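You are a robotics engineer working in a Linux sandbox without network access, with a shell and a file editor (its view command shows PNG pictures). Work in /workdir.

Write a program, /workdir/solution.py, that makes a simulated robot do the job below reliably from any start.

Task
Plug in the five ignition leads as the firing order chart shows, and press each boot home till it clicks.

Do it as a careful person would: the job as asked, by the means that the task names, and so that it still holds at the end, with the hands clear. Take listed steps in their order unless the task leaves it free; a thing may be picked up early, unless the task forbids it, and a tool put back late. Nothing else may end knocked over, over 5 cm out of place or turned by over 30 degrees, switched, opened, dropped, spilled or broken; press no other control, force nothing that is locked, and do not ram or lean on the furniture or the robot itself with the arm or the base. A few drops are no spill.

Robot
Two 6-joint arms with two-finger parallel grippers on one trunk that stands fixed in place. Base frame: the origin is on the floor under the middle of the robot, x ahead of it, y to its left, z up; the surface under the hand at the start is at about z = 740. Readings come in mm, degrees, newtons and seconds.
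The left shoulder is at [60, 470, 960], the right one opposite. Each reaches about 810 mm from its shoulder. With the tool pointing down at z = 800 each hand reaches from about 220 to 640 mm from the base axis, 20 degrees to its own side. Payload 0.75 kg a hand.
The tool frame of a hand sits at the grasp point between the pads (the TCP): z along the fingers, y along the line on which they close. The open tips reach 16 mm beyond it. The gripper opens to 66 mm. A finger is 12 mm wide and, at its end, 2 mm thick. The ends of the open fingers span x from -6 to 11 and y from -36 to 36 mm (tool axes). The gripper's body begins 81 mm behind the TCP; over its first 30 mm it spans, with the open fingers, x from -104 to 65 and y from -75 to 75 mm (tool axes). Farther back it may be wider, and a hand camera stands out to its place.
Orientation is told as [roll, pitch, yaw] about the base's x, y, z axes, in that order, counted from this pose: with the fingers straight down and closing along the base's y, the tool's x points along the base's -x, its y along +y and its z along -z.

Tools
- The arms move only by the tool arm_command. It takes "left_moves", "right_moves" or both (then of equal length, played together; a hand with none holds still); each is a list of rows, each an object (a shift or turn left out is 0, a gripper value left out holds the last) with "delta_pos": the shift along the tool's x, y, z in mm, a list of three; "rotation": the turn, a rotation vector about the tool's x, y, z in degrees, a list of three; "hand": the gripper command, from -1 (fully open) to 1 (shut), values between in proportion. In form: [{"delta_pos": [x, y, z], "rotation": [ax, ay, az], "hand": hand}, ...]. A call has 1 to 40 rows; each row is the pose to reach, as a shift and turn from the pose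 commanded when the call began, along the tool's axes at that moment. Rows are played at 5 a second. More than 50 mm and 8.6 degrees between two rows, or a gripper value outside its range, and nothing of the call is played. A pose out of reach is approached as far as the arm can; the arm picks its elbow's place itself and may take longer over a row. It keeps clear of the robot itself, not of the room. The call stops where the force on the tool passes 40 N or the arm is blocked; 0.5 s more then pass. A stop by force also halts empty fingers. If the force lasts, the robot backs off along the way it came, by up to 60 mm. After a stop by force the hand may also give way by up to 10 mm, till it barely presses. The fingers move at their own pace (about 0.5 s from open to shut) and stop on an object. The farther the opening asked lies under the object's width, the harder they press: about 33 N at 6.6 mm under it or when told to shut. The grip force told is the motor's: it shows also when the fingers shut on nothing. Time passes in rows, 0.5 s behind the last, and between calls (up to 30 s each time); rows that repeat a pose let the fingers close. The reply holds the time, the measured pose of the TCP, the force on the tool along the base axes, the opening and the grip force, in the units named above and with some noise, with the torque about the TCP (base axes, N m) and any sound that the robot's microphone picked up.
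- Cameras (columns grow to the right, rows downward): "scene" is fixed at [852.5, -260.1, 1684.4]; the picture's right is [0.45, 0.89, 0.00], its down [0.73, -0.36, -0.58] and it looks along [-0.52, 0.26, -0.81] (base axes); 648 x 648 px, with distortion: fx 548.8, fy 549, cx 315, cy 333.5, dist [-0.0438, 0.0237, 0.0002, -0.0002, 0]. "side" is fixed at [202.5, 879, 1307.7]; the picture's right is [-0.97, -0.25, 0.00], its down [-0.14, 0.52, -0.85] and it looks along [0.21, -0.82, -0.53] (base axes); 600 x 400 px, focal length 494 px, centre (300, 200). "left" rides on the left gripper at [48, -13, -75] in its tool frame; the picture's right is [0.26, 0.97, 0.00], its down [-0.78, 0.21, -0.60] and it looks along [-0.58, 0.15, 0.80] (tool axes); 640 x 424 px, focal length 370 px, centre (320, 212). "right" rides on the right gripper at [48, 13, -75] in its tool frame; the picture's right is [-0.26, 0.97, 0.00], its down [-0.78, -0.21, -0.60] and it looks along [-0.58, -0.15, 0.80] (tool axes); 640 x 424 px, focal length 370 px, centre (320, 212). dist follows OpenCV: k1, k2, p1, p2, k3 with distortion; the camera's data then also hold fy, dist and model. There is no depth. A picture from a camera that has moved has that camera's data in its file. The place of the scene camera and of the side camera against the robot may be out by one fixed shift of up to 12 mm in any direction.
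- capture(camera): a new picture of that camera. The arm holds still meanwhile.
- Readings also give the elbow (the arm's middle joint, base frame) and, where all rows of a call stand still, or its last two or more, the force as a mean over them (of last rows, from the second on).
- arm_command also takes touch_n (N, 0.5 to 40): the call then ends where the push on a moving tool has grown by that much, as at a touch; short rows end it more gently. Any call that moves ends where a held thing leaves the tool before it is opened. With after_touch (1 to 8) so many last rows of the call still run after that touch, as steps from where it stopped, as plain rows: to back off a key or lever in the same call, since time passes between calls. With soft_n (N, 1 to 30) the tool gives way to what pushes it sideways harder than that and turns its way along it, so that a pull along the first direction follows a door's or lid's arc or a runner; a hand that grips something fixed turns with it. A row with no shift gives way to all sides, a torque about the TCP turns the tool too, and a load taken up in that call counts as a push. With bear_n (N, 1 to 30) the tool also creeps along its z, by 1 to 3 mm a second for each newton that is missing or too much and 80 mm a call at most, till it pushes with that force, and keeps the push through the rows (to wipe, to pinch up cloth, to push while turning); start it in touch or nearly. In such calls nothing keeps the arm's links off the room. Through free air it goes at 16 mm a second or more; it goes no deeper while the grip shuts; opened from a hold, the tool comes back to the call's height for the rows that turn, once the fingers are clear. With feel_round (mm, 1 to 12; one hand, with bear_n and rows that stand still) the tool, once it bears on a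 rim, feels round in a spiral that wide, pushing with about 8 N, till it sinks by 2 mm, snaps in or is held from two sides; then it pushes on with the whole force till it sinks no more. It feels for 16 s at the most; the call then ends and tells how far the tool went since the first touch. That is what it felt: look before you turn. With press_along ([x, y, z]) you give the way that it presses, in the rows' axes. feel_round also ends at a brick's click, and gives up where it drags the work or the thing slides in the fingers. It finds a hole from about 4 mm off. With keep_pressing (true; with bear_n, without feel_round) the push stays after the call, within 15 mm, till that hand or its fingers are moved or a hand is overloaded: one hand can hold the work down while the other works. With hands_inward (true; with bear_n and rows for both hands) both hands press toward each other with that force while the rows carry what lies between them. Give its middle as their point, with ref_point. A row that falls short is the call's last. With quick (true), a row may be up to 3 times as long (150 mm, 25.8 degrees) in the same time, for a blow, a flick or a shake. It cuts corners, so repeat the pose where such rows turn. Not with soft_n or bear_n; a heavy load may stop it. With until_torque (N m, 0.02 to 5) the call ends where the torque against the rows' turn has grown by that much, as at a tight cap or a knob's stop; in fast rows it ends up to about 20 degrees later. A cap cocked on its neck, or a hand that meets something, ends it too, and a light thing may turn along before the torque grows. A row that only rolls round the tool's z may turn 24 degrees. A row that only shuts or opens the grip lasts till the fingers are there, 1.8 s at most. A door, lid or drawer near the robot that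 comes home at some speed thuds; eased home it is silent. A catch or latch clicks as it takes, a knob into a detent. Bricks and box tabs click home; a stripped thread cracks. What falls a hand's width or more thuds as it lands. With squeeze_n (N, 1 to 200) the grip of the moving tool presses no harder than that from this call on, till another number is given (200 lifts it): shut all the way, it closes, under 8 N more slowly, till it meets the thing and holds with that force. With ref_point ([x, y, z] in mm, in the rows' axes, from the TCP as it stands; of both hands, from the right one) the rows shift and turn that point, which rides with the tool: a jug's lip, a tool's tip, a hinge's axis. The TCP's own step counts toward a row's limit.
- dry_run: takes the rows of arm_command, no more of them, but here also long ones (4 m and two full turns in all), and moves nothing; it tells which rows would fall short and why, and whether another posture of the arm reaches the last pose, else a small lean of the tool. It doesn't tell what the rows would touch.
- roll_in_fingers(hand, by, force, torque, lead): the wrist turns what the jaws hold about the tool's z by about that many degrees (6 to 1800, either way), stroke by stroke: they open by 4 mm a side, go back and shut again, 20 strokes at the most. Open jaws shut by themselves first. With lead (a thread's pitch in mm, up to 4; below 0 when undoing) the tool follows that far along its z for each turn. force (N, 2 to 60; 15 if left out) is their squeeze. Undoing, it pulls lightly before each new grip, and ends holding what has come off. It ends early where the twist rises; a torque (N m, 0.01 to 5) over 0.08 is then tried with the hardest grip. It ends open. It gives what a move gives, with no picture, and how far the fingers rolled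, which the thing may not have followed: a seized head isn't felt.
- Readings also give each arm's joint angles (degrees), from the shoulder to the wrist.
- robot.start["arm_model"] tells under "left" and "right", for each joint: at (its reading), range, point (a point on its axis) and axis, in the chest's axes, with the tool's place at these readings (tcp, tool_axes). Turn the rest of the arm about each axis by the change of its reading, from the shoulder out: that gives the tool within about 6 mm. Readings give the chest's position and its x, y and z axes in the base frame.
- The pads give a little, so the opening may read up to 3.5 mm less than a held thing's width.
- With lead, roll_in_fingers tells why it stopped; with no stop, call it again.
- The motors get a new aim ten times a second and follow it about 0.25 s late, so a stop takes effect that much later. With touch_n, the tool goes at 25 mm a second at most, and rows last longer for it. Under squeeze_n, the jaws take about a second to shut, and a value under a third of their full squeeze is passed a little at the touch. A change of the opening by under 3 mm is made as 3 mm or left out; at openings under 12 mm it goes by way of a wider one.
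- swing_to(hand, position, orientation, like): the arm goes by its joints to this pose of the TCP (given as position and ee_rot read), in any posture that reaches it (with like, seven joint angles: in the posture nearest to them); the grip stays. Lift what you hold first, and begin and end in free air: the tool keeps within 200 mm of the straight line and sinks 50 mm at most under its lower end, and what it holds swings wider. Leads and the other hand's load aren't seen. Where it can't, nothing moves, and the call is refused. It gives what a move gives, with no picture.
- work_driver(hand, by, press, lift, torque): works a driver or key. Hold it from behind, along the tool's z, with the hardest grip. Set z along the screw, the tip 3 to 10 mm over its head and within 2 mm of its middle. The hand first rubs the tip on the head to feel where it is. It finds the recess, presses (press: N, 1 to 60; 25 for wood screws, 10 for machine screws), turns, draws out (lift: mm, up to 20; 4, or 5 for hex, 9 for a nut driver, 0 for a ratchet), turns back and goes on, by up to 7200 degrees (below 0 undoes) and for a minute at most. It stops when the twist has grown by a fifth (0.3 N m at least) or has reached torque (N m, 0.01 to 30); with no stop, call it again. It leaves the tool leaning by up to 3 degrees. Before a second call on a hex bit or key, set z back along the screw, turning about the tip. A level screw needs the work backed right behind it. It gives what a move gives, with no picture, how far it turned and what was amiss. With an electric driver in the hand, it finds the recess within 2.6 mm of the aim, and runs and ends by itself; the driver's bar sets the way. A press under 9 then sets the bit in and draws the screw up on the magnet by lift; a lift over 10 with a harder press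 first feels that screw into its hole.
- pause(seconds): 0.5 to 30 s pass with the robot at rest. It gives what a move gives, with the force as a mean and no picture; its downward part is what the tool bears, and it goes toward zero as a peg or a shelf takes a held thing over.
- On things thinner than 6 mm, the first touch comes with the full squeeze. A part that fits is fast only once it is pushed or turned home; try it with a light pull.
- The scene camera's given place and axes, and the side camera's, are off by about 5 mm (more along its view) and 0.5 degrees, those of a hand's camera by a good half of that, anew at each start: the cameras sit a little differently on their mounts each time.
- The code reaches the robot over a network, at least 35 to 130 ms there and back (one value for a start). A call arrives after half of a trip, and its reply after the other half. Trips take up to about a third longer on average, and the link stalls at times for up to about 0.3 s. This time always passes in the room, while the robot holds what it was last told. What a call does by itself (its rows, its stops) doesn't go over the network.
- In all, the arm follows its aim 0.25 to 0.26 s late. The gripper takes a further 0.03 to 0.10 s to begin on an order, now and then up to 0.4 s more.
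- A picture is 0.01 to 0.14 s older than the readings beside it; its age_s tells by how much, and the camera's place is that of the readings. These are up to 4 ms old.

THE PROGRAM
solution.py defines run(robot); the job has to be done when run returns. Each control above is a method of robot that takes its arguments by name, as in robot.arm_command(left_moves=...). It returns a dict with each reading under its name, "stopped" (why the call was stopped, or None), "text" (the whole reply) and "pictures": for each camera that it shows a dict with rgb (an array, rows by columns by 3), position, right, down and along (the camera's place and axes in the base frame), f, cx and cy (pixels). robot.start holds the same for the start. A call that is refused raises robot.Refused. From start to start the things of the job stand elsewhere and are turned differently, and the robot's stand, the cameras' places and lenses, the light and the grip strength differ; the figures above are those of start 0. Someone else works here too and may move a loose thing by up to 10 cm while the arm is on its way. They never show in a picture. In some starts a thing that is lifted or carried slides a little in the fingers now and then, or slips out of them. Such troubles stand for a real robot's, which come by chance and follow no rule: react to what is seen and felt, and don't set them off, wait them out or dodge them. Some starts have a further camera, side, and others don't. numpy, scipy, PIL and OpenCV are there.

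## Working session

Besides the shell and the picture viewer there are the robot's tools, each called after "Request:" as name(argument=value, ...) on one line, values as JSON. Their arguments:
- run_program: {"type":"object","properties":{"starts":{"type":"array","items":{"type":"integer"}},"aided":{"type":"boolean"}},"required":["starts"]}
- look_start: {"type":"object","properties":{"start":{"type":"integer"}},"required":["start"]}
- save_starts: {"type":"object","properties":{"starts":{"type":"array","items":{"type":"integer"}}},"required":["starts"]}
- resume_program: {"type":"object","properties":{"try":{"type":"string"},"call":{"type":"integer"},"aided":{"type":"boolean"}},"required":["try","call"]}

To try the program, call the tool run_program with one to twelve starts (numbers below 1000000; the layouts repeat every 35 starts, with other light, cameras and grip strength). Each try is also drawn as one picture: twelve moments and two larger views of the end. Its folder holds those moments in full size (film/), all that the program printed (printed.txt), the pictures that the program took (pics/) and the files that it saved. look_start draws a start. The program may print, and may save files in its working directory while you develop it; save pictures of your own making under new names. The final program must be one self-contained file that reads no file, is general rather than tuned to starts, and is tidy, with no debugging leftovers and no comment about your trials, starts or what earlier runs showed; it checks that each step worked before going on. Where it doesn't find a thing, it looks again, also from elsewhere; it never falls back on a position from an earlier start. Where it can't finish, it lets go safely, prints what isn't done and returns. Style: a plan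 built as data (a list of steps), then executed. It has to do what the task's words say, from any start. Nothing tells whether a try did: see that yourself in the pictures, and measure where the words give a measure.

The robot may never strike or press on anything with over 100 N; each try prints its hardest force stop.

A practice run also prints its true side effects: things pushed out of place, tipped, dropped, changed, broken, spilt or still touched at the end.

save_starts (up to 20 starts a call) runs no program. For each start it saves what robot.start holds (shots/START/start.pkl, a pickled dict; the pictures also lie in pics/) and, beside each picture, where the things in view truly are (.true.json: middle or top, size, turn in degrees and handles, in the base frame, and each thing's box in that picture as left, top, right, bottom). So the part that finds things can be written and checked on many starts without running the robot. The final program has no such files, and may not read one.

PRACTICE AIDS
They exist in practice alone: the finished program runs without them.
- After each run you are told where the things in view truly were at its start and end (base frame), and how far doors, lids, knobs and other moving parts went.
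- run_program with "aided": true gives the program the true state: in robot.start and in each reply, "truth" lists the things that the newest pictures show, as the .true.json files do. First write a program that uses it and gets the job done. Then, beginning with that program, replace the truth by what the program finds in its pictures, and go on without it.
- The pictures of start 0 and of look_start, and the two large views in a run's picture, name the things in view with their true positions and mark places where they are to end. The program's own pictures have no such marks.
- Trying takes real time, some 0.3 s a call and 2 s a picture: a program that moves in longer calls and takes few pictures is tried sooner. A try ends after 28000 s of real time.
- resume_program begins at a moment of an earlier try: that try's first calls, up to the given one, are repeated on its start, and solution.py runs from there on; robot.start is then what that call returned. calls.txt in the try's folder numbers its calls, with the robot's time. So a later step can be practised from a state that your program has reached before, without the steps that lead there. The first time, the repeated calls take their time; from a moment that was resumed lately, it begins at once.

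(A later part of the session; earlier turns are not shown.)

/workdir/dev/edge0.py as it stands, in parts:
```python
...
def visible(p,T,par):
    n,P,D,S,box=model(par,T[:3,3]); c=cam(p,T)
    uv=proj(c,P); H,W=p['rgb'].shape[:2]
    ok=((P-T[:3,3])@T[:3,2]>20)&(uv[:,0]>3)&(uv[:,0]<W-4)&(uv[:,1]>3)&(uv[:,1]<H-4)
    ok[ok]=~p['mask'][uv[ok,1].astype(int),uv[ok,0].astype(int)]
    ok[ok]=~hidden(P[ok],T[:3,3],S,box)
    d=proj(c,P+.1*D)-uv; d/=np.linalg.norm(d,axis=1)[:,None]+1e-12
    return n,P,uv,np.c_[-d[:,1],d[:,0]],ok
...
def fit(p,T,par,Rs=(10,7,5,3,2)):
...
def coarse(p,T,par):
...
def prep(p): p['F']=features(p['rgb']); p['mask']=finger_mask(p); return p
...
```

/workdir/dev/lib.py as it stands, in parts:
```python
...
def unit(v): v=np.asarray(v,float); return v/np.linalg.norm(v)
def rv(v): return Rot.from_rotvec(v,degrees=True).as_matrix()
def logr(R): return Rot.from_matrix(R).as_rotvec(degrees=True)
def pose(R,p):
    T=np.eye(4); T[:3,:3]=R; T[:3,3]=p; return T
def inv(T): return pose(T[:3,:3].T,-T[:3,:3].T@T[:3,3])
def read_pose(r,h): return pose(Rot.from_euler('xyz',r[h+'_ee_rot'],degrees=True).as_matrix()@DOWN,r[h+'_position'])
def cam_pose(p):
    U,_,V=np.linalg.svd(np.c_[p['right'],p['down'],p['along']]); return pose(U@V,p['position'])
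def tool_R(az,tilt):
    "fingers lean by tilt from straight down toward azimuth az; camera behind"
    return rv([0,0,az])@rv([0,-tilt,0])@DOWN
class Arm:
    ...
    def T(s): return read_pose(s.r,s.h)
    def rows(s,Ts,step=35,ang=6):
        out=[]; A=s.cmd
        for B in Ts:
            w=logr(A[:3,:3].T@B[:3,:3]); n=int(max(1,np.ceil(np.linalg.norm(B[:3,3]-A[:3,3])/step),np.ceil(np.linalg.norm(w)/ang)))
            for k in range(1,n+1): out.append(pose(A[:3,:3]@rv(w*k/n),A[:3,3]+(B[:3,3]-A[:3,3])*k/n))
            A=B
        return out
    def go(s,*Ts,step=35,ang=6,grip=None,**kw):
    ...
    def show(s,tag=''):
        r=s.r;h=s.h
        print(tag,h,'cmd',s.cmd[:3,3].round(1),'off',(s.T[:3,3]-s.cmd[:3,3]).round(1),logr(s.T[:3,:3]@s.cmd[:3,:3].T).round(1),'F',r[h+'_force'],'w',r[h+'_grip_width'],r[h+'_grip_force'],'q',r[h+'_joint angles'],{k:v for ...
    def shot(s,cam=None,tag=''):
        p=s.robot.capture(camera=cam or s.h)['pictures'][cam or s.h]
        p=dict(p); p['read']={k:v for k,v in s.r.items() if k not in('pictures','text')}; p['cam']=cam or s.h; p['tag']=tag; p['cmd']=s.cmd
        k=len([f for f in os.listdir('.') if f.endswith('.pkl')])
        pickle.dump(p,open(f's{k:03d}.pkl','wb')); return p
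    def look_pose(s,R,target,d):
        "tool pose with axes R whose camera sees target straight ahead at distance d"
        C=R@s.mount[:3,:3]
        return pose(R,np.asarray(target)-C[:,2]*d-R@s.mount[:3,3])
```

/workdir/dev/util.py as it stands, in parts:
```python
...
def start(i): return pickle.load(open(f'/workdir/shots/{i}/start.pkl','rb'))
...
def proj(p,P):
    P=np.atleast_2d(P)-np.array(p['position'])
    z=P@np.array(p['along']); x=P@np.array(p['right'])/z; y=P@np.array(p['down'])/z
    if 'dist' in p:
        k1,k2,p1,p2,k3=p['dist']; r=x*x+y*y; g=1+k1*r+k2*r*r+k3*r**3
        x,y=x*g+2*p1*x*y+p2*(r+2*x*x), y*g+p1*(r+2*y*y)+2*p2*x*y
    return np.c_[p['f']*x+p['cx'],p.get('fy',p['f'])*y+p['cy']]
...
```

View /workdir/v/a.png

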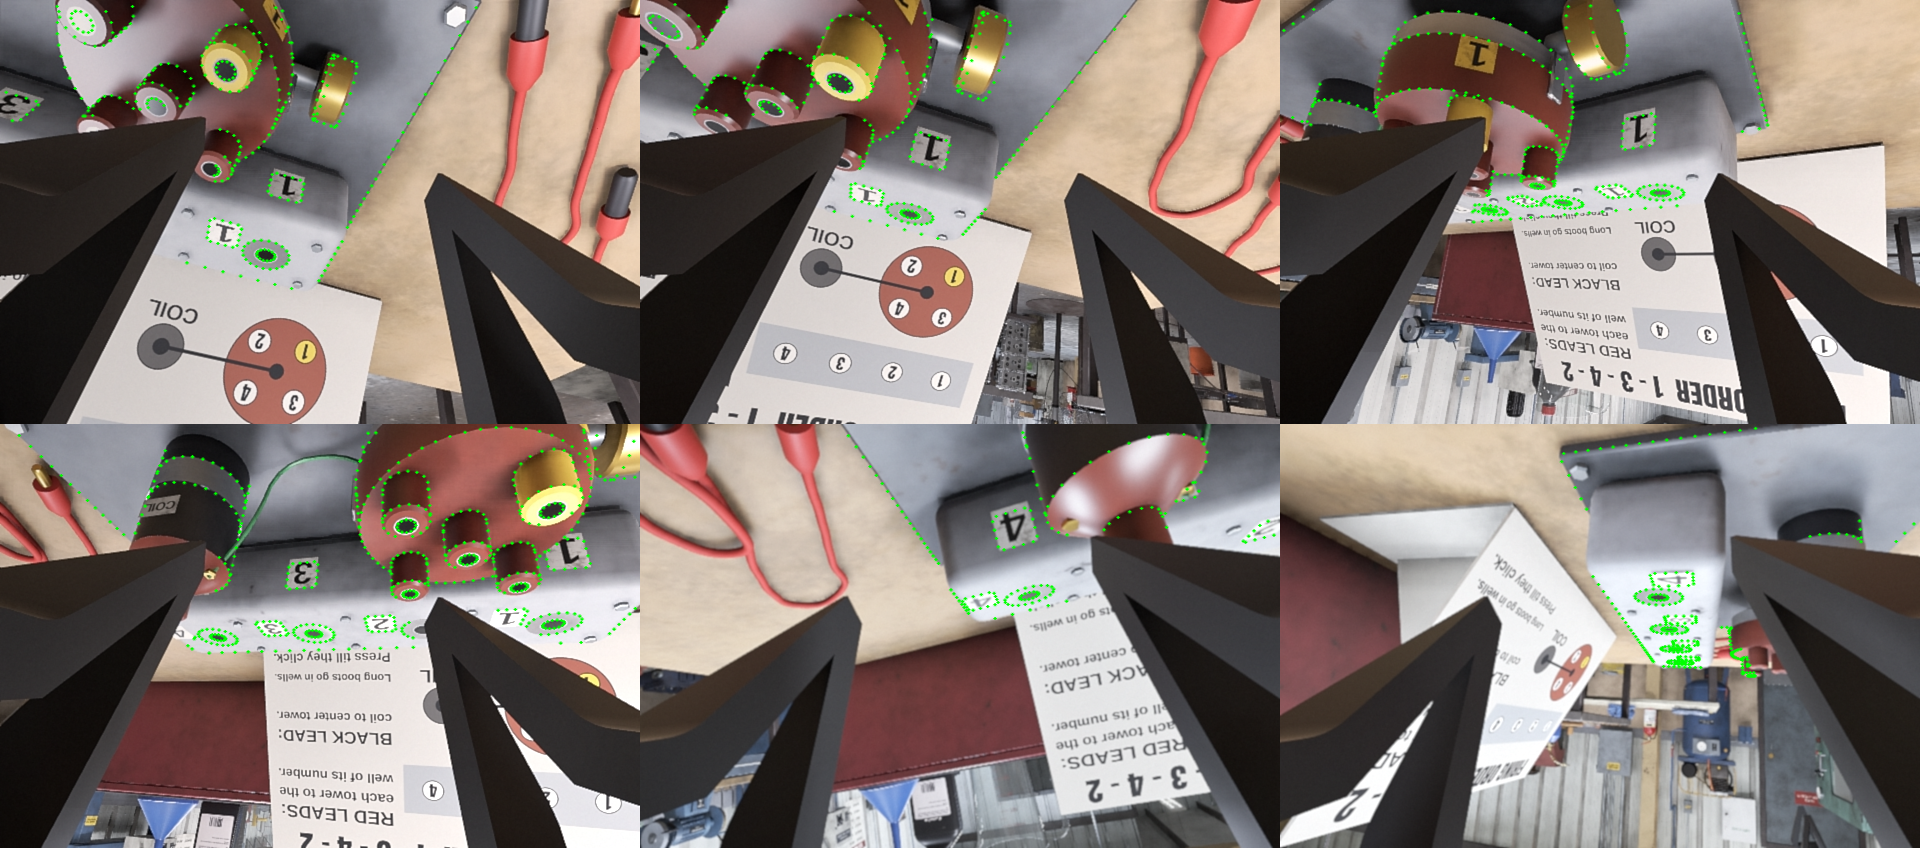

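```bash
cd /workdir/dev; cat > sc0.py <<'E'
from edge0 import *
par,Ts=pickle.load(open('/workdir/dev/res1.pkl','rb'))
par={k:v*85/85.5 for k,v in par.items()}
for i in range(6):
    s=start(i)
    for h in('left','right'):
        M=inv(read_pose(s,h))@cam_pose(s['pictures'][h]); print(i,h,M[:3,3].round(1),M[:3,2].round(3),M[:3,0].round(3),s['pictures'][h]['f'],s['pictures'][h]['cx'],s['pictures'][h]['cy'],s['pictures'][h]['rgb'].shape)
def find(p):
    p=prep(dict(p)); C=cam_pose(p)
    F=p['F']; gx=cv2.Sobel(F,-1,1,0)/8; gy=cv2.Sobel(F,-1,0,1)/8; M=[]
    for a in np.arange(8)*np.pi/8:
        m=np.clip(np.linalg.norm(gx*np.cos(a)+gy*np.sin(a),axis=2)/.08,0,1)
        o=np.clip(np.linalg.norm(-gx*np.sin(a)+gy*np.cos(a),axis=2)/.08,0,1)
        M.append(cv2.GaussianBlur(m-o*.7,(0,0),1.))
    M=np.array(M); O=np.array([420,50,740.]); n,P,uv,N,ok=visible(p,inv(pose(np.eye(3),O))@C,par)
    a=np.round(np.arctan2(N[ok,1],N[ok,0])*8/np.pi).astype(int)%8; best=[]
    for x in range(300,560,4):
        for y in range(-130,250,4):
            uv=proj(p,P[ok]+[x,y,740]).astype(int)
            best.append((M[a,np.clip(uv[:,1],0,M.shape[1]-1),np.clip(uv[:,0],0,M.shape[2]-1)].mean(),x,y))
    b=max(best); T=fit(p,inv(pose(np.eye(3),[b[1],b[2],740]))@C,par,(4,3,2,2))
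    E=C@inv(T[0]); return E,b[0],T[1]/T[3]
out={}
for i in range(35):
    s=start(i); o=[]
    for c in('scene','side'):
        E,b,q=find(s['pictures'][c]); out[i,c]=E; o+=[E[:3,3].round(0),logr(E[:3,:3]).round(1),round(b,2),round(q,2)]
    print(i,*o)
pickle.dump(out,open('eng.pkl','wb'))
print(np.median([E[2,3] for E in out.values()]))
E
time python3 sc0.py
```

```text
0 left [ 48.6 -12.8 -74.1] [-0.577  0.152  0.802] [ 0.255  0.967 -0.   ] 370.1 320.0 212.0 (424, 640, 3)
0 right [ 48.2  12.4 -74.9] [-0.576 -0.153  0.803] [-0.256  0.967 -0.   ] 370.1 320.0 212.0 (424, 640, 3)
1 left [ 48.7 -13.2 -74.4] [-0.577  0.153  0.802] [ 0.256  0.967 -0.001] 370.1 320.0 212.0 (424, 640, 3)
1 right [ 48.1  12.8 -74.6] [-0.578 -0.151  0.802] [-0.254  0.967 -0.001] 370.1 320.0 212.0 (424, 640, 3)
2 left [ 48.5 -12.4 -74.3] [-0.576  0.152  0.803] [0.255 0.967 0.   ] 370.1 320.0 212.0 (424, 640, 3)
2 right [ 48.   12.8 -75. ] [-0.576 -0.155  0.803] [-0.258  0.966  0.001] 370.1 320.0 212.0 (424, 640, 3)
3 left [ 47.  -11.8 -72.8] [-0.578  0.152  0.802] [ 0.255  0.967 -0.   ] 370.1 320.0 212.0 (424, 640, 3)
3 right [ 48.1  12.4 -74.5] [-0.578 -0.153  0.802] [-0.258  0.966 -0.001] 370.1 320.0 212.0 (424, 640, 3)
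4 left [ 48.6 -12.6 -74.4] [-0.577  0.153  0.803] [0.256 0.967 0.   ] 370.1 320.0 212.0 (424, 640, 3)
4 right [ 48.1  12.4 -74.4] [-0.576 -0.153  0.803] [-0.255  0.967  0.002] 370.1 320.0 212.0 (424, 640, 3)
5 left [ 48.1 -12.8 -74.2] [-0.576  0.153  0.803] [ 0.256  0.967 -0.001] 370.1 320.0 212.0 (424, 640, 3)
5 right [ 48.   12.9 -74.8] [-0.576 -0.153  0.803] [-0.257  0.966 -0.   ] 370.1 320.0 212.0 (424, 640, 3)
0 [407.  66. 743.] [ 0.   0.2 -0.3] 0.5 0.48 [405.  56. 744.] [-0.3 -0.2  0.3] 0.41 0.56
1 [447.   6. 739.] [-0.   0.2  0.2] 0.53 0.53 [449.  16. 744.] [ 0.  -0.2 -0.1] 0.4 0.58
2 [457.   5. 754.] [ 0.1 -0.3 -0.5] 0.46 0.41 [450.  10. 744.] [ 0.   0.5 -0.4] 0.4 0.48
3 [457. 167. 745.] [ 0.2 -0.1  0.7] 0.46 0.51 [446. 152. 740.] [-0.2 -0.1 -0.1] 0.43 0.45
4 [410. 117. 742.] [-0.3 -0.4 -0.4] 0.43 0.41 [407. 114. 736.] [ 0.  -0.1  0.3] 0.38 0.41
5 [390. 171. 739.] [0.5 0.4 0. ] 0.47 0.54 [395. 161. 737.] [-0.3  0.2 -0.1] 0.4 0.47
6 [397.  45. 738.] [-0.2  0.2  0.6] 0.47 0.46 [399.  58. 738.] [-0.3 -0.   0.4] 0.41 0.48
7 [454.   2. 735.] [ 0.3 -0.2  0.4] 0.45 0.53 [452.   4. 747.] [-0.6 -0.3  0.4] 0.4 0.41
8 [347.  94. 740.] [-0.4  0.3  0.6] 0.51 0.54 [345. 108. 743.] [-0.2 -0.3 -0.1] 0.42 0.52
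9 [459.  12. 736.] [ 0.5 -0.1  0.4] 0.46 0.54 [458.   8. 751.] [ 0.1 -0.3 -0.4] 0.35 0.42
10 [341.  14. 737.] [0.1 0.1 0.1] 0.4 0.37 [343.   6. 739.] [-0.3  0.3 -0.3] 0.52 0.61
11 [441.   2. 745.] [-0.3  0.1 -0.2] 0.51 0.5 [446.   9. 737.] [-0.1 -0.  -0. ] 0.42 0.47
12 [450. -51. 757.] [-0.3 -0.1 -0.5] 0.45 0.53 [452. -49. 750.] [-0.2 -0.1  0.2] 0.27 0.36
13 [448. -42. 740.] [-0.1  0.4 -0.3] 0.48 0.54 [447. -40. 744.] [-0.1  0.4  0.2] 0.44 0.52
14 [392.  28. 740.] [0.5 0.8 0.2] 0.5 0.48 [396.  14. 740.] [-0.1  0.1 -0.1] 0.42 0.51
15 [448.  20. 740.] [ 0.4 -0.2 -0.1] 0.44 0.48 [459.  14. 740.] [-0.  -0.1 -0.7] 0.44 0.46
16 [353.  73. 733.] [ 0.5 -0.3 -0.3] 0.53 0.5 [344.  62. 744.] [ 0.2  0.2 -0.1] 0.39 0.48
17 [409. 105. 744.] [-0.6  0.1  0. ] 0.49 0.51 [404. 115. 737.] [ 0.1 -0.1  0.3] 0.42 0.54
18 [396.  12. 753.] [ 0.5 -0.  -0.2] 0.47 0.51 [398.   6. 744.] [-0.  -0.2 -0.1] 0.43 0.62
19 [396.  63. 745.] [-0.1  0.5  0.2] 0.45 0.5 [392.  63. 744.] [ 0.2  0.4 -0.1] 0.47 0.51
20 [337. 103. 740.] [-0.3 -0.  -0.6] 0.51 0.55 [342. 109. 746.] [-0.3  0.1 -0.2] 0.42 0.46
21 [401. 106. 754.] [-0.2 -0.7 -0.5] 0.39 0.57 [403. 111. 746.] [ 0.2  0.1 -0.2] 0.43 0.58
22 [392. 105. 745.] [0.  0.8 0.1] 0.52 0.46 [401. 108. 742.] [ 0.3  0.3 -0.2] 0.42 0.55
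23 [383.  11. 743.] [ 0.3  0.7 -0.4] 0.52 0.54 [408.  14. 741.] [ 0.1 -0.  -0.1] 0.41 0.56
24 [393.  60. 747.] [ 0.   0.3 -0.1] 0.51 0.57 [396.  64. 740.] [-0.   0.2  0.1] 0.46 0.58
25 [449.  22. 744.] [ 0.6 -0.2  0.1] 0.43 0.43 [449.  13. 745.] [-0.2  0.1  0.3] 0.41 0.51
26 [446.  71. 749.] [0.5 0.6 0.1] 0.46 0.48 [447.  62. 739.] [-0.2  0.4 -0.1] 0.4 0.54
27 [448.  56. 729.] [-0.  -0.2  0.2] 0.5 0.52 [440.  55. 739.] [ 0.1  0.1 -0.2] 0.4 0.54
28 [452. 154. 736.] [ 0.2 -0.8 -0.2] 0.45 0.5 [447. 163. 737.] [ 0.  -0.3 -0.1] 0.42 0.45
29 [451. 155. 729.] [ 0.4 -0.   0. ] 0.48 0.61 [446. 160. 735.] [ 0.   0.1 -0. ] 0.41 0.4
30 [444. 113. 750.] [-0.1  0.4  0. ] 0.52 0.51 [441. 119. 735.] [-0.   0.6  0.2] 0.39 0.56
31 [441.  10. 731.] [ 0.   0.4 -0.3] 0.49 0.5 [447.   4. 745.] [ 0.1 -0.  -0.3] 0.4 0.49
32 [398.  60. 744.] [-0.3  0.4 -0.4] 0.53 0.51 [400.  54. 744.] [-0.1 -0.1  0.4] 0.43 0.53
33 [391. -32. 736.] [-0.   0.2 -0.6] 0.51 0.53 [392. -38. 743.] [-0.3 -0.1 -0.1] 0.44 0.58
34 [398.  74. 740.] [ 0.5  0.6 -0.3] 0.53 0.47 [401.  72. 743.] [-0.1 -0.1  0.3] 0.39 0.55
742.158911350121
real	0m59.563s
user	0m58.730s
sys	0m0.905s
```

```bash
cd /workdir; cat >> dev/lib.py <<'E'
J6=[0,1,3,4,5,6]
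class Kin:
    def __init__(s,start,h):
        m=start['arm_model'][h]; s.at=np.array(m['at'])[J6]; s.range=np.array(m['range'])[J6]
        s.point=np.array(m['point'])[J6]+start['chest position']; s.axis=np.array([unit(a) for a in np.array(m['axis'])[J6]])
        U,_,V=np.linalg.svd(np.array(m['tool_axes']).T); s.home=pose(U@V,np.array(m['tcp'])+start['chest position'])
    def chain(s,q):
        T=np.eye(4); P=[];A=[]; Rs=rv(s.axis*(q-s.at)[:,None])
        for p,a,R in zip(s.point,s.axis,Rs):
            P.append(T[:3,:3]@p+T[:3,3]); A.append(T[:3,:3]@a); T=T@pose(R,p-R@p)
        return T@s.home,np.array(P),np.array(A)
    def fk(s,q): return s.chain(q)[0]
    def ik(s,G,q):
        q=np.array(q,float)
        for it in range(30):
            T,P,A=s.chain(q); e=np.r_[logr(G[:3,:3]@T[:3,:3].T)*3,G[:3,3]-T[:3,3]]
            if np.abs(e).max()<.02: return q
            J=np.vstack([A.T*3,np.cross(A,T[:3,3]-P).T*np.pi/180])
            d=np.linalg.solve(J.T@J+.003*np.eye(6),J.T@e); q=q+d/max(1,np.abs(d).max()/15)
        return None
    def follow(s,Ts,q,margin=4,sing=10):
        for T in Ts:
            q=s.ik(T,q)
            if q is None or (q<s.range[:,0]+margin).any() or (q>s.range[:,1]-margin).any() or abs(q[4])<sing: return None
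        return q
def joints(r,h): return np.array(r[h+'_joint angles'])[J6]
E
cat > solution.py <<'E'
import sys; sys.path.insert(0,'/workdir/dev')
from lib import *
from util import start
def run(robot):
    i=[k for k in range(35) if np.allclose(start(k)['left_position'],robot.start['left_position'],atol=.6) and np.allclose(start(k)['right_position'],robot.start['right_position'],atol=.6)][0]
    eng=pickle.load(open('/workdir/dev/eng.pkl','rb')); O=(eng[i,'scene'][:3,3]+eng[i,'side'][:3,3])/2; O[2]=740
    pickle.dump((O,{k:v for k,v in robot.start.items()}),open('info.pk','wb'))
    L,R=Arm(robot,'left'),Arm(robot,'right'); rng=np.random.default_rng(i)
    R.go(pose(tool_R(0,0),[330,-420,1050]))
    for A,sg in((L,1),(R,-1)):
        K=Kin(robot.start,A.h); n=0
        A.go(pose(tool_R(0,0),[330,sg*200,1050]))
        while n<30:
            t=O+[rng.uniform(0,70),rng.uniform(-130,50),70]; az=sg*rng.uniform(-100,40); tilt=rng.choice([-42,-35,-20,0,25,40,48,48])
            T=A.look_pose(tool_R(az,tilt)@rv([0,12,0]),t,rng.uniform(170,300)); T[:3,:3]=tool_R(az,tilt)
            B=np.array([[0,0,16],[-104,0,-95],[65,0,-81],[0,75,-81],[0,-75,-81]])@T[:3,:3].T+T[:3,3]
            if B[:,2].min()<890 or B[:,0].max()>O[0]+150: continue
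            if K.follow(A.rows([T]),joints(A.r,A.h)) is None: continue
            if any(((np.array([[0,0,16],[-104,0,-95],[65,0,-81]])@P[:3,:3].T+P[:3,3])[:,2]<885).any() for P in A.rows([T])): continue
            A.go(T); A.go(T); A.show(str((round(az),int(tilt)))); A.shot(); n+=1
            if n%5==0:
                for d in([6,0,0],[-6,0,0],[0,6,0],[0,-6,0]):
                    A.go(pose(T[:3,:3],T[:3,3]+d)); A.show('  small'); A.shot()
            if any('reach' in k for k in A.r): print('REACH'); break
        A.go(pose(tool_R(0,0),[330,sg*200,1050]));A.go(pose(tool_R(0,0),[330,sg*420,1050]))
    print('\n'*60)
E
```

```text
(no output)
```

Request:
run_program(starts=[1,5,20])

```text
start 1: the program ran to its end; ended at 241 s after 283 calls; force stops 0; side effects: none; picture: runs/005_start1/film.png
truly, at the start (base frame, mm): red ignition lead middle [538.0, 335.0, 744.0]; red short boot middle [432.0, 405.0, 748.0], turned 68.0 degrees; red long boot middle [402.0, 362.0, 749.0], turned 68.0 degrees; red ignition lead middle [540.0, 184.0, 744.0]; red short boot middle [423.0, 228.0, 748.0], turned 79.0 degrees; red long boot middle [401.0, 180.0, 749.0], turned 78.0 degrees; red ignition lead middle [476.0, -374.0, 744.0]; red short boot middle [373.0, -300.0, 748.0], turned 66.0 degrees; red long boot middle [341.0, -343.0, 749.0], turned 65.0 degrees; red ignition lead middle [439.0, -453.0, 744.0]; red short boot middle [324.0, -401.0, 748.0], turned 77.0 degrees; red long boot middle [301.0, -449.0, 749.0], turned 77.0 degrees; black ignition lead middle [295.0, -60.0, 744.0]; black short boot middle [271.0, 96.0, 748.0], turned 9.0 degrees; black short boot middle [319.0, -215.0, 748.0], turned -172.0 degrees; firing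 order chart middle [731.0, -121.0, 873.0], turned -92.0 degrees
truly, at the end (base frame, mm): red ignition lead middle [538.0, 335.0, 744.0]; red short boot middle [432.0, 405.0, 748.0], turned 68.0 degrees; red long boot middle [402.0, 362.0, 749.0], turned 68.0 degrees; red ignition lead middle [540.0, 184.0, 744.0]; red short boot middle [423.0, 228.0, 748.0], turned 79.0 degrees; red long boot middle [401.0, 180.0, 749.0], turned 78.0 degrees; red ignition lead middle [476.0, -374.0, 744.0]; red short boot middle [373.0, -300.0, 748.0], turned 66.0 degrees; red long boot middle [341.0, -343.0, 749.0], turned 65.0 degrees; red ignition lead middle [439.0, -453.0, 744.0]; red short boot middle [324.0, -401.0, 748.0], turned 77.0 degrees; red long boot middle [301.0, -449.0, 749.0], turned 77.0 degrees; black ignition lead middle [295.0, -60.0, 744.0]; black short boot middle [271.0, 96.0, 748.0], turned 9.0 degrees; black short boot middle [319.0, -215.0, 748.0], turned -172.0 degrees
5.3] [-0.  -0.4  0.3] F [1.8, 3.3, 4.2] w 66.0 0.0 q [52.8, 39.4, 0.0, 50.7, -0.3, 89.7, 10.7] {}
(44, 0) right cmd [ 425.8 -151.1  990.9] off [ 1.3  1.8 -7.1] [-0.6  0.6 -0.1] F [10.0, 9.5, 1.6] w 66.0 0.0 q [41.2, 27.4, 0.0, 65.5, -0.1, 88.0, -2.8] {}
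(8, 0) right cmd [409.1 -73.6 986.1] off [ 0.5 -1.8  0.2] [-0.3 -0.   0.1] F [-10.4, -13.0, -4.1] w 66.0 0.0 q [48.5, 37.1, 0.0, 48.5, -0.2, 94.6, 40.8] {}
  small right cmd [415.1 -73.6 986.1] off [-3.1  1.  -0.5] [-0.3 -0.   0.1] F [-12.1, -12.3, -4.2] w 66.0 0.1 q [48.5, 38.3, 0.0, 46.5, -0.2, 95.4, 40.8] {}
  small right cmd [403.1 -73.6 986.1] off [ 3.   0.6 -9.1] [-0.9  0.4  0.1] F [12.5, 14.5, 2.9] w 66.0 0.0 q [49.0, 37.6, 0.0, 49.4, -0.2, 93.9, 41.2] {}
  small right cmd [409.1 -67.6 986.1] off [-0.4 -1.8  0.5] [-0.3 -0.   0.1] F [-11.3, -12.7, -5.0] w 66.0 0.0 q [49.1, 38.4, 0.0, 46.2, -0.2, 95.6, 41.3] {}
  small right cmd [409.1 -79.6 986.1] off [-0.4  3.4 -8.9] [-0.9  0.4 -0.1] F [12.2, 13.3, 2.9] w 66.0 0.0 q [48.6, 37.4, 0.0, 49.8, -0.2, 93.8, 41.0] {}
(94, 0) right cmd [ 454.  -103.6  931.7] off [-0.7  1.7  3.6] [ 0.  -0.2 -0. ] F [-4.6, -3.4, 1.4] w 66.0 0.0 q [43.2, 40.1, 0.0, 53.0, -0.1, 86.8, -51.2] {}
(79, 0) right cmd [454.6 -68.7 966. ] off [ 0.3 -0.9  0.4] [-0.3  0.1  0.4] F [-5.2, -6.4, -0.7] w 66.0 0.1 q [45.5, 50.7, 0.0, 27.4, -0.2, 102.2, -33.5] {}
(8, 25) right cmd [316.9  16.1 926.2] off [ 0.8 -0.4  1.8] [-0.  -0.4  0.4] F [0.6, 0.0, 2.2] w 66.0 0.1 q [70.0, 32.9, 0.0, 70.8, -24.5, 65.8, 69.8] {}
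(26, 25) right cmd [390.  -66.2 908.7] off [ 0.5 -0.6 -7.4] [-0.7 -0.  -0.3] F [6.5, 10.5, -2.3] w 66.0 0.0 q [55.3, 24.0, 0.0, 91.1, -17.5, 44.7, 39.3] {}
(72, 0) right cmd [393.9 -61.3 997.1] off [-1.7  0.2 -0.1] [-0.3 -0.1  0.1] F [-11.6, -13.0, -4.5] w 66.0 0.1 q [51.0, 37.3, 0.0, 46.2, -0.3, 96.7, -20.7] {}
  small right cmd [399.9 -61.3 997.1] off [-2.1  0.9 -0.6] [-0.3 -0.1  0.1] F [-9.9, -13.9, -5.0] w 66.0 0.0 q [50.6, 38.6, 0.0, 43.9, -0.2, 97.6, -21.2] {}
  small right cmd [387.9 -61.3 997.1] off [ 3.8  0.1 -9.1] [-0.8  0.4  0.2] F [12.6, 14.1, 4.2] w 66.0 0.1 q [51.0, 37.7, 0.0, 47.1, -0.3, 96.1, -20.8] {}
  small right cmd [393.9 -55.3 997.1] off [ 0.5 -1.9 -0.3] [-0.3 -0.1  0.2] F [-10.4, -13.6, -4.2] w 66.0 0.0 q [51.1, 38.8, 0.0, 43.5, -0.3, 97.8, -20.8] {}
  small right cmd [393.9 -67.3 997.1] off [ 0.1  3.2 -8.8] [-0.8  0.4  0.1] F [11.9, 14.6, 2.9] w 66.0 0.0 q [50.6, 37.5, 0.0, 47.4, -0.2, 95.9, -21.1] {}

start 5: the program ran to its end; ended at 234 s after 283 calls; force stops 0; side effects: none; picture: runs/005_start5/film.png
truly, at the start (base frame, mm): red ignition lead middle [460.0, 531.0, 744.0]; red short boot middle [336.0, 559.0, 748.0], turned 89.0 degrees; red long boot middle [323.0, 508.0, 749.0], turned 88.0 degrees; red ignition lead middle [462.0, 437.0, 744.0]; red short boot middle [339.0, 405.0, 748.0], turned 116.0 degrees; red long boot middle [351.0, 353.0, 749.0], turned 116.0 degrees; red ignition lead middle [458.0, -146.0, 744.0]; red short boot middle [337.0, -108.0, 748.0], turned 84.0 degrees; red long boot middle [320.0, -158.0, 749.0], turned 84.0 degrees; red ignition lead middle [463.0, -299.0, 744.0]; red short boot middle [352.0, -237.0, 748.0], turned 72.0 degrees; red long boot middle [325.0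, -283.0, 749.0], turned 72.0 degrees; black ignition lead middle [291.0, 130.0, 744.0]; black short boot middle [275.0, 286.0, 748.0], turned 6.0 degrees; black short boot middle [306.0, -26.0, 748.0], turned -174.0 degrees; firing order chart middle [691.0, 216.0, 873.0], turned -85.0 degrees
truly, at the end (base frame, mm): red ignition lead middle [460.0, 531.0, 744.0]; red short boot middle [336.0, 559.0, 748.0], turned 89.0 degrees; red long boot middle [323.0, 508.0, 749.0], turned 88.0 degrees; red ignition lead middle [462.0, 437.0, 744.0]; red short boot middle [339.0, 405.0, 748.0], turned 116.0 degrees; red long boot middle [351.0, 353.0, 749.0], turned 116.0 degrees; red ignition lead middle [458.0, -146.0, 744.0]; red short boot middle [337.0, -108.0, 748.0], turned 84.0 degrees; red long boot middle [320.0, -158.0, 749.0], turned 84.0 degrees; red ignition lead middle [463.0, -299.0, 744.0]; red short boot middle [352.0, -237.0, 748.0], turned 72.0 degrees; red long boot middle [325.0, -283.0, 749.0], turned 72.0 degrees; black ignition lead middle [291.0, 130.0, 744.0]; black short boot middle [275.0, 286.0, 748.0], turned 6.0 degrees; black short boot middle [306.0, -26.0, 748.0], turned -174.0 degrees
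0.3  0. ] F [4.9, 6.8, -0.7] w 66.0 0.0 q [49.6, 25.8, 0.0, 87.5, 17.0, 46.3, -39.4] {}
(64, 25) right cmd [354.3 -58.  933. ] off [-1.2 -4.7 -5.3] [-0.4  0.2  0.2] F [8.1, 7.4, -0.3] w 66.0 0.0 q [52.2, 17.1, 0.0, 96.4, 7.5, 42.7, -16.7] {}
(90, 25) right cmd [402.5  36.4 932.5] off [-7.5 -3.4  1.5] [0.1 0.1 0.2] F [-11.5, -13.4, -2.6] w 66.0 0.0 q [51.2, 40.1, 0.0, 56.7, 17.4, 64.3, -44.4] {}
  small right cmd [408.5  36.4 932.5] off [-6.3 -3.8  0.9] [0.1 0.1 0.1] F [-10.9, -12.8, -2.3] w 66.0 0.1 q [50.6, 41.2, 0.0, 54.9, 17.5, 65.2, -44.7] {}
  small right cmd [396.5  36.4 932.5] off [ 0.2 -4.9 -9.2] [-0.6  0.6  0.1] F [12.0, 13.4, -0.5] w 66.0 0.1 q [51.0, 41.2, 0.0, 56.7, 17.4, 64.3, -44.6] {}
  small right cmd [402.5  42.4 932.5] off [-3.  -6.7  1. ] [-0.   0.1  0.1] F [-11.2, -13.9, -2.0] w 66.0 0.1 q [51.0, 41.6, 0.0, 54.2, 17.2, 65.6, -44.1] {}
  small right cmd [402.5  30.4 932.5] off [ -5.8  -0.7 -11.4] [-0.9  0.9  0.1] F [11.9, 15.2, 0.1] w 66.0 0.0 q [50.9, 41.2, 0.0, 57.0, 17.5, 64.4, -44.8] {}
(52, 25) right cmd [287.1 109.2 932. ] off [-2.7 -5.2  1.9] [-0.3 -0.4  0.6] F [-5.0, -15.4, -1.5] w 66.0 0.0 q [71.3, 39.9, 0.0, 57.2, -9.4, 59.5, 21.5] {}
(25, 25) right cmd [293.9   1.6 937.2] off [-4.6 -0.7 -6.2] [-0.7 -0.1  0.6] F [4.0, 12.4, -0.2] w 66.0 0.0 q [70.7, 24.5, 0.0, 84.3, -21.6, 55.6, 54.6] {}
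(46, 25) right cmd [317.4  20.8 919.1] off [-5.9 -5.4  1.6] [ 0.  -0.1 -0.2] F [-5.3, -8.0, -0.4] w 66.0 0.0 q [65.6, 25.8, 0.0, 84.1, -11.4, 46.9, 25.8] {}
(19, 25) right cmd [304.2  53.3 906.8] off [-1.8 -6.2  1.2] [-0.3 -0.2  0.1] F [-4.5, -13.7, -1.0] w 66.0 0.1 q [71.7, 36.6, 0.0, 68.1, -22.8, 61.8, 61.4] {}
(97, 25) right cmd [432.2 -19.4 932.6] off [-6.  -4.3  1.1] [-0.   0.2 -0.1] F [-12.2, -9.9, -1.6] w 66.0 0.1 q [43.9, 36.8, 0.0, 62.8, 21.6, 66.5, -59.1] {}
  small right cmd [438.2 -19.4 932.6] off [-7.8 -2.7  2.1] [-0.   0.2 -0. ] F [-11.4, -10.6, -1.6] w 66.0 0.0 q [43.7, 37.7, 0.0, 61.0, 21.6, 67.4, -59.2] {}
  small right cmd [426.2 -19.4 932.6] off [-0.1 -5.4 -9. ] [-0.6  0.8 -0.4] F [12.7, 11.9, -0.1] w 66.0 0.0 q [43.9, 37.5, 0.0, 63.4, 21.6, 65.9, -59.2] {}
  small right cmd [432.2 -13.4 932.6] off [-3.2 -6.5  2.6] [ 0.1  0.  -0. ] F [-10.5, -10.8, -2.0] w 66.0 0.0 q [44.0, 37.7, 0.0, 61.0, 21.5, 67.1, -58.9] {}
  small right cmd [432.2 -25.4 932.6] off [-5.4 -1.1 -9.9] [-0.7  0.7  0.1] F [11.8, 12.0, -0.1] w 66.0 0.1 q [43.7, 37.5, 0.0, 63.4, 21.7, 66.2, -59.9] {}

start 20: the program ran to its end; ended at 248 s after 283 calls; force stops 0; side effects: none; picture: runs/005_start20/film.png
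truly, at the start (base frame, mm): red ignition lead middle [465.0, 444.0, 744.0]; red short boot middle [338.0, 436.0, 748.0], turned 105.0 degrees; red long boot middle [340.0, 383.0, 749.0], turned 105.0 degrees; red ignition lead middle [349.0, 299.0, 744.0]; red short boot middle [250.0, 373.0, 748.0], turned 60.0 degrees; red long boot middle [213.0, 334.0, 749.0], turned 60.0 degrees; red ignition lead middle [447.0, -185.0, 745.0]; red short boot middle [322.0, -159.0, 748.0], turned 91.0 degrees; red long boot middle [312.0, -217.0, 750.0], turned 82.0 degrees; red ignition lead middle [371.0, -256.0, 746.0]; red short boot middle [251.0, -294.0, 748.0], turned 120.0 degrees; red long boot middle [266.0, -345.0, 749.0], turned 119.0 degrees; black ignition lead middle [239.0, -45.0, 744.0]; black short boot middle [262.0, 110.0, 748.0], turned -8.0 degrees; black short boot middle [216.0, -201.0, 748.0], turned 171.0 degrees; firing order chart middle [614.0, 75.0, 873.0], turned -91.0 degrees
truly, at the end (base frame, mm): red ignition lead middle [465.0, 444.0, 744.0]; red short boot middle [338.0, 436.0, 748.0], turned 105.0 degrees; red long boot middle [340.0, 383.0, 749.0], turned 105.0 degrees; red ignition lead middle [349.0, 299.0, 744.0]; red short boot middle [250.0, 373.0, 748.0], turned 60.0 degrees; red long boot middle [213.0, 334.0, 749.0], turned 60.0 degrees; red ignition lead middle [447.0, -185.0, 745.0]; red short boot middle [322.0, -159.0, 748.0], turned 91.0 degrees; red long boot middle [312.0, -217.0, 750.0], turned 82.0 degrees; red ignition lead middle [371.0, -256.0, 746.0]; red short boot middle [251.0, -294.0, 748.0], turned 120.0 degrees; red long boot middle [266.0, -345.0, 749.0], turned 119.0 degrees; black ignition lead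 middle [239.0, -45.0, 744.0]; black short boot middle [262.0, 110.0, 748.0], turned -8.0 degrees; black short boot middle [216.0, -201.0, 748.0], turned 171.0 degrees
4] [-0.  -0.2  0.4] F [-7.5, -15.3, -4.9] w 65.9 0.0 q [64.0, 49.0, 0.0, 26.0, -0.2, 104.9, 64.9] {}
(82, 0) right cmd [354.8 -73.4 983. ] off [-0.7  2.1 -6. ] [-0.5  0.6 -0.1] F [9.3, 12.1, 1.6] w 65.9 0.0 q [53.5, 29.3, 0.0, 63.8, 0.2, 87.8, -28.8] {}
(53, 25) right cmd [269.9  43.8 932.3] off [ 1.5 -0.4  6.2] [ 0.3 -0.2  0.3] F [0.8, 0.4, 2.7] w 65.9 0.1 q [70.2, 26.0, 0.0, 80.4, -9.5, 49.6, 21.5] {}
  small right cmd [275.9  43.8 932.3] off [-2.  -1.6  2.5] [-0.  -0.2  0.2] F [-3.1, -7.7, 0.7] w 65.9 0.0 q [69.9, 26.4, 0.0, 80.4, -9.4, 49.6, 21.2] {}
  small right cmd [263.9  43.8 932.3] off [ 2.  -0.8 -1.8] [-0.2 -0.2 -0.2] F [2.7, 8.4, 0.9] w 65.9 0.1 q [70.9, 26.4, 0.0, 81.2, -10.3, 49.2, 23.2] {}
  small right cmd [269.9  49.8 932.3] off [-2.8 -3.4  0.2] [-0.  -0.2 -0.2] F [-4.0, -10.8, -0.7] w 65.9 0.2 q [70.9, 26.8, 0.0, 80.2, -10.2, 49.6, 23.0] {}
  small right cmd [269.9  37.8 932.3] off [-1.8  1.2 -6.7] [-0.7 -0.1 -0.2] F [3.4, 12.5, 0.1] w 65.9 0.1 q [70.5, 26.3, 0.0, 82.2, -10.1, 48.7, 22.7] {}
(98, 0) right cmd [366.2  16.5 937.4] off [-2.5  1.7  1.5] [-0.   0.2 -0.3] F [-9.3, -14.2, -2.3] w 65.9 0.0 q [58.1, 55.5, 0.0, 23.3, 0.1, 101.3, -39.8] {}
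(10, 25) right cmd [237.7  91.8 907.1] off [ 1.6 -2.6  1.2] [-0.4 -0.4  0. ] F [-1.8, -13.0, -0.7] w 65.9 0.1 q [80.1, 45.6, 0.0, 51.7, -24.6, 75.3, 74.5] {}
(82, 25) right cmd [366.4  15.7 912.5] off [-3.3 -2.3  1.7] [-0.2  0.1 -0.1] F [-7.6, -10.4, 0.2] w 65.9 0.1 q [53.9, 31.9, 0.0, 75.1, 14.8, 52.0, -35.5] {}
(81, 0) right cmd [375.7 -36.  942.8] off [-0.8 -2.1  2.4] [ 0.   0.1 -0. ] F [-9.0, -13.1, -2.5] w 65.9 0.1 q [53.9, 39.0, 0.0, 53.1, 0.1, 88.0, -27.4] {}
(85, 0) right cmd [305.4  27.  995.5] off [0.3 0.3 2.5] [ 0.1 -0.1  0.2] F [-6.8, -14.3, -4.1] w 65.9 0.2 q [63.7, 50.2, 0.0, 22.0, -0.1, 107.7, -21.4] {}
  small right cmd [311.4  27.  995.5] off [-3.   1.8  1.5] [-0.  -0.1 -0. ] F [-5.6, -7.7, -0.9] w 65.9 0.1 q [63.5, 53.2, 0.0, 16.3, -0.1, 110.4, -21.4] {}
  small right cmd [299.4  27.  995.5] off [  3.3   0.7 -10.4] [-1.   0.4 -0.1] F [9.7, 17.9, 3.8] w 65.9 0.1 q [64.0, 49.5, 0.0, 26.0, -0.1, 105.6, -20.9] {}
  small right cmd [305.4  33.  995.5] off [-2.  -2.7  2.4] [ 0.1 -0.1 -0. ] F [-5.9, -11.0, -2.3] w 65.9 0.1 q [64.1, 52.3, 0.0, 18.0, -0.1, 109.6, -20.9] {}
  small right cmd [305.4  21.  995.5] off [ -4.7   1.2 -10.1] [-1.1  0.4  0.1] F [8.2, 19.4, 4.1] w 65.9 0.0 q [64.0, 46.4, 0.0, 31.9, -0.1, 102.9, -21.1] {}
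```

```bash
cd /workdir/dev; cat > kin0.py <<'E'
from edge0 import *
import glob
par,_=pickle.load(open('/workdir/dev/res1.pkl','rb'))
par={k:v*85/85.5 for k,v in par.items()}
for k in 'cz fz tz capz0 capz1 basez kz0 kz1 kz kb0 kb1 pz canz'.split(): par[k]+=1.46
def work(d):
    O,st=pickle.load(open(d+'/info.pk','rb')); O=pose(np.eye(3),O); out=[]; last={}
    for f in sorted(glob.glob(d+'/s*.pkl')):
        p=prep(pickle.load(open(f,'rb'))); T0=inv(O)@cam_pose(p); h=p['cam']
        T1=T0.copy()
        if h in last: T1[:3,3]+=last[h][1]; T1[:3,:3]=last[h][0]@T1[:3,:3]
        b=fit(p,T1,par)
        if b[1]/b[3]<.42: b=max([b]+[fit(p,T,par) for T in coarse(p,T1,par)],key=lambda q:q[1])
        T=b[0]
        if b[1]/b[3]>.35: last[h]=(T[:3,:3]@T0[:3,:3].T,T[:3,3]-T0[:3,3])
        out.append(dict(f=f,h=h,read=p['read'],Cr=cam_pose(p),Ct=O@T,q=b[1:],cmd=p['cmd']))
    pickle.dump(out,open(d+'/fit.pk','wb')); print(d,np.round([o['q'][0]/o['q'][2] for o in out],2))
if __name__=='__main__':
    from multiprocessing import Pool
    cv2.setNumThreads(1)
    Pool(2).map(work,sys.argv[1:],1)
E
export OMP_NUM_THREADS=1 OPENBLAS_NUM_THREADS=1; time python3 kin0.py ../runs/005_start{1,5,20}
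```

```text
../runs/005_start5 [0.53 0.47 0.47 0.47 0.49 0.48 0.49 0.47 0.47 0.51 0.53 0.43 0.57 0.49
 0.5  0.49 0.5  0.5  0.62 0.5  0.52 0.48 0.52 0.53 0.54 0.52 0.52 0.52
 0.55 0.5  0.49 0.43 0.43 0.44 0.46 0.44 0.55 0.46 0.48 0.51 0.51 0.51
 0.51 0.48 0.51 0.51 0.52 0.5  0.54 0.58 0.57 0.59 0.59 0.56 0.56 0.52
 0.52 0.54 0.5  0.52 0.52 0.52 0.52 0.49 0.52 0.51 0.5  0.49 0.5  0.51
 0.49 0.5  0.52 0.48 0.5  0.51 0.52 0.52 0.51 0.52 0.53 0.47 0.49 0.46
 0.54 0.53 0.53 0.52 0.54 0.54 0.49 0.5  0.52 0.53 0.52 0.52 0.51 0.54
 0.51 0.48 0.48 0.52 0.49 0.45 0.45 0.47 0.44 0.45]
../runs/005_start20 [0.5  0.52 0.43 0.48 0.5  0.51 0.51 0.52 0.51 0.48 0.45 0.53 0.44 0.47
 0.47 0.47 0.45 0.48 0.54 0.48 0.49 0.5  0.49 0.49 0.46 0.47 0.48 0.45
 0.48 0.49 0.53 0.5  0.49 0.49 0.5  0.49 0.45 0.46 0.49 0.51 0.48 0.48
 0.47 0.47 0.47 0.46 0.56 0.46 0.5  0.46 0.44 0.43 0.43 0.43 0.54 0.54
 0.54 0.58 0.58 0.57 0.57 0.57 0.55 0.56 0.54 0.57 0.52 0.53 0.54 0.54
 0.54 0.54 0.6  0.52 0.56 0.51 0.51 0.52 0.51 0.5  0.5  0.51 0.58 0.58
 0.53 0.54 0.54 0.51 0.51 0.52 0.56 0.51 0.47 0.59 0.52 0.52 0.51 0.49
 0.52 0.51 0.56 0.57 0.55 0.59 0.59 0.58 0.59 0.56]
../runs/005_start1 [0.34 0.44 0.37 0.41 0.42 0.44 0.43 0.42 0.42 0.35 0.38 0.45 0.39 0.4
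 0.39 0.4  0.41 0.4  0.38 0.36 0.4  0.43 0.38 0.37 0.4  0.38 0.39 0.4
 0.44 0.41 0.4  0.41 0.42 0.41 0.41 0.43 0.44 0.45 0.4  0.49 0.4  0.39
 0.4  0.4  0.4  0.34 0.38 0.41 0.37 0.47 0.45 0.47 0.47 0.46 0.56 0.53
 0.52 0.54 0.56 0.57 0.57 0.57 0.55 0.57 0.57 0.51 0.54 0.54 0.55 0.54
 0.55 0.53 0.52 0.45 0.56 0.54 0.58 0.6  0.59 0.59 0.58 0.47 0.52 0.51
 0.55 0.58 0.59 0.57 0.57 0.57 0.54 0.59 0.55 0.57 0.53 0.53 0.52 0.51
 0.52 0.52 0.56 0.53 0.48 0.54 0.55 0.54 0.56 0.53]
real	2m10.547s
user	3m46.126s
sys	0m3.472s
```

```bash
cd /workdir/dev; cat > kin1.py <<'E'
from lib import *
import sys
from scipy.optimize import least_squares
np.set_printoptions(suppress=True,linewidth=200,precision=2)
def mount(h):
    g=1 if h=='left' else -1
    z=unit([-.5768,.1528*g,.8025]); x=unit([.256*g,.9667,0]); return pose(np.c_[x,np.cross(z,x),z],[48.2,-12.7*g,-74.7])
def grav(K,q):
    T,P,A=K.chain(q); 
    # masses: upper arm, forearm, lower forearm, wrist, hand
    C=[(P[1]*.3+P[2]*.7,.8,1),((P[2]+P[3])/2,.32,2),((P[3]+P[4])/2,.41,3),((P[4]+P[5])/2,.12,4),(T[:3,3]+T[:3,:3]@[-12,0,-100],.62,5)]
    return np.array([sum(np.cross(c-P[j],[0,0,-9.81e-3*m])@A[j] for c,m,l in C if l>=j) for j in range(6)])
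def load(d,h):
    O,st=pickle.load(open(d+'/info.pk','rb')); K=Kin(st,h); D=[o for o in pickle.load(open(d+'/fit.pk','rb')) if o['h']==h]; M=mount(h)
    for o in D:
        o['q']=K.ik(o['Cr']@inv(M),joints(o['read'],h)); o['tau']=grav(K,o['q'])
    return K,M,D
if __name__=='__main__':
  for d in sys.argv[1:]:
    for h in('left','right'):
        K,M,D=load(d,h)
        for name in('off','flex','play'):
            def dq(x,o):
                v=x[:6].copy()
                if name!='off': v+=x[18:24]*o['tau']
                if name=='play': v+=x[24:30]*np.tanh(o['tau']/.02)
                return v
            def f(x):
                B=pose(rv(x[6:9]),x[9:12]); Mm=M@pose(rv(x[12:15]),x[15:18]); r=[]
                for o in D:
                    C=B@K.fk(o['q']+dq(x,o))@Mm; E=inv(o['Ct'])@C
                    r+=[logr(E[:3,:3])*3,E[:3,3]]
                return np.r_[np.concatenate(r),x[:6]/2,x[6:9]*10,x[9:12]/6,x[12:15]/.3,x[15:18]/2,x[18:]/2]
            s=least_squares(f,np.zeros(30),loss='soft_l1',max_nfev=15); r=s.fun[:len(D)*6].reshape(-1,6)/[3,3,3,1,1,1]
            print(d[-7:],h,name,'rms',r.std(0),'off',s.x[:6],'flex',s.x[18:24],'play',s.x[24:])
        print('    base',s.x[6:12],'mount',s.x[12:18])
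E
time python3 kin1.py ../runs/005_start{1,5,20}
```

```text
_start1 left off rms [0.08 0.06 0.04 0.33 0.41 0.27] off [ 0.43 -0.1   0.05 -1.29 -0.76  5.2 ] flex [0. 0. 0. 0. 0. 0.] play [0. 0. 0. 0. 0. 0.]
_start1 left flex rms [0.08 0.06 0.06 0.38 0.45 0.34] off [ 0.55 -0.65  0.43 -1.22 -0.55  3.25] flex [ 0.    0.03 -0.11 -0.21  0.22  0.  ] play [0. 0. 0. 0. 0. 0.]
_start1 left play rms [0.08 0.06 0.06 0.37 0.45 0.34] off [ 0.55 -0.36  0.36 -1.22 -0.27  3.24] flex [ 0.    0.04 -0.19 -0.16  0.27  0.  ] play [ 0.   -0.36  0.36 -0.01 -0.29  0.12]
    base [-0.03  0.01  0.05 -0.24  0.06  0.67] mount [ 0.11  1.35 -1.5   0.66  1.49  0.18]
_start1 right off rms [0.06 0.07 0.04 0.32 0.29 0.27] off [ 0.29 -0.29  0.34 -1.63  0.7  -0.81] flex [0. 0. 0. 0. 0. 0.] play [0. 0. 0. 0. 0. 0.]
_start1 right flex rms [0.05 0.07 0.04 0.3  0.27 0.29] off [ 0.33 -0.21  0.3  -1.63  0.77 -0.77] flex [-0.   -0.01  0.01 -0.03 -0.55 -0.  ] play [0. 0. 0. 0. 0. 0.]
_start1 right play rms [0.05 0.07 0.04 0.3  0.27 0.28] off [ 0.3  -0.09  0.13 -1.63  0.52 -0.8 ] flex [ 0.   -0.01  0.03  0.11 -0.53 -0.  ] play [ 0.   -0.09  0.13 -0.02  0.2  -0.25]
    base [ 0.06  0.21 -0.   -1.03  5.47  4.69] mount [-0.03  0.03  0.   -0.08  0.41 -1.72]
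_start5 left off rms [0.09 0.08 0.13 0.54 0.57 0.35] off [ 1.48  0.31 -0.67 -4.38  1.3   2.27] flex [0. 0. 0. 0. 0. 0.] play [0. 0. 0. 0. 0. 0.]
_start5 left flex rms [0.08 0.08 0.1  0.62 0.62 0.38] off [ 1.57 -0.23  0.16 -4.26  1.42  2.32] flex [ 0.    0.04 -0.19  0.89  0.1  -0.01] play [0. 0. 0. 0. 0. 0.]
_start5 left play rms [0.09 0.09 0.1  0.65 0.63 0.4 ] off [ 1.62 -0.19  0.14 -4.22  1.48  2.31] flex [-0.    0.05 -0.22  0.97  0.21 -0.01] play [ 0.   -0.19  0.14 -0.01 -0.01 -0.38]
    base [-0.13  0.09  0.06 -2.99  0.57  4.75] mount [ 0.2   0.09  0.05 -1.24  1.55 -1.82]
_start5 right off rms [0.03 0.07 0.05 0.55 0.34 0.41] off [ 1.1   0.06 -0.1  -2.61 -0.5   3.09] flex [0. 0. 0. 0. 0. 0.] play [0. 0. 0. 0. 0. 0.]
_start5 right flex rms [0.04 0.06 0.04 0.51 0.32 0.36] off [ 0.87 -0.14 -0.08 -2.66 -0.48  2.89] flex [-0.    0.02  0.01  0.   -0.03 -0.02] play [0. 0. 0. 0. 0. 0.]
_start5 right play rms [0.03 0.06 0.05 0.52 0.33 0.38] off [ 1.14 -0.07  0.01 -2.64 -0.24  2.98] flex [-0.    0.02 -0.03 -0.18 -0.12 -0.01] play [-0.   -0.07  0.01  0.03 -0.23 -0.41]
    base [-0.05  0.04 -0.18 -6.72  6.76  2.32] mount [ 0.09  0.05  0.16 -3.46  1.18  0.38]
start20 left off rms [0.07 0.08 0.05 0.33 0.29 0.27] off [-0.27 -0.24 -0.13  1.09  1.39 -3.98] flex [0. 0. 0. 0. 0. 0.] play [0. 0. 0. 0. 0. 0.]
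start20 left flex rms [0.06 0.08 0.05 0.33 0.29 0.28] off [-0.28 -0.19 -0.16  1.11  1.36 -3.98] flex [ 0.   -0.    0.02  0.05 -0.14 -0.  ] play [0. 0. 0. 0. 0. 0.]
start20 left play rms [0.06 0.08 0.05 0.33 0.29 0.28] off [-0.28 -0.11 -0.1   1.1   1.37 -3.98] flex [-0.   -0.    0.03 -0.11 -0.1  -0.  ] play [-0.   -0.11 -0.1   0.02 -0.01 -0.07]
    base [ -0.09   0.32   0.01 -10.    -4.64   5.72] mount [-0.17 -0.03 -0.01  2.83  1.25 -4.91]
start20 right off rms [0.09 0.07 0.09 0.3  0.44 0.31] off [-1.05  0.04 -0.1   2.94  0.74  2.85] flex [0. 0. 0. 0. 0. 0.] play [0. 0. 0. 0. 0. 0.]
start20 right flex rms [0.08 0.06 0.1  0.31 0.43 0.31] off [-1.01 -0.11 -0.31  2.94  0.81  2.92] flex [ 0.    0.01  0.08 -0.   -0.45  0.01] play [0. 0. 0. 0. 0. 0.]
start20 right play rms [0.08 0.06 0.07 0.26 0.36 0.29] off [-0.88 -0.03 -0.18  2.82  0.72  2.68] flex [-0.   -0.    0.08 -0.07 -0.31 -0.  ] play [-0.   -0.03 -0.18  0.01 -0.01 -0.07]
    base [  0.23   0.26  -0.02 -11.96  -2.75   6.97] mount [-0.16  0.11  0.18 -3.23  0.33 -2.6 ]
real	0m48.458s
user	0m56.070s
sys	0m0.084s
```

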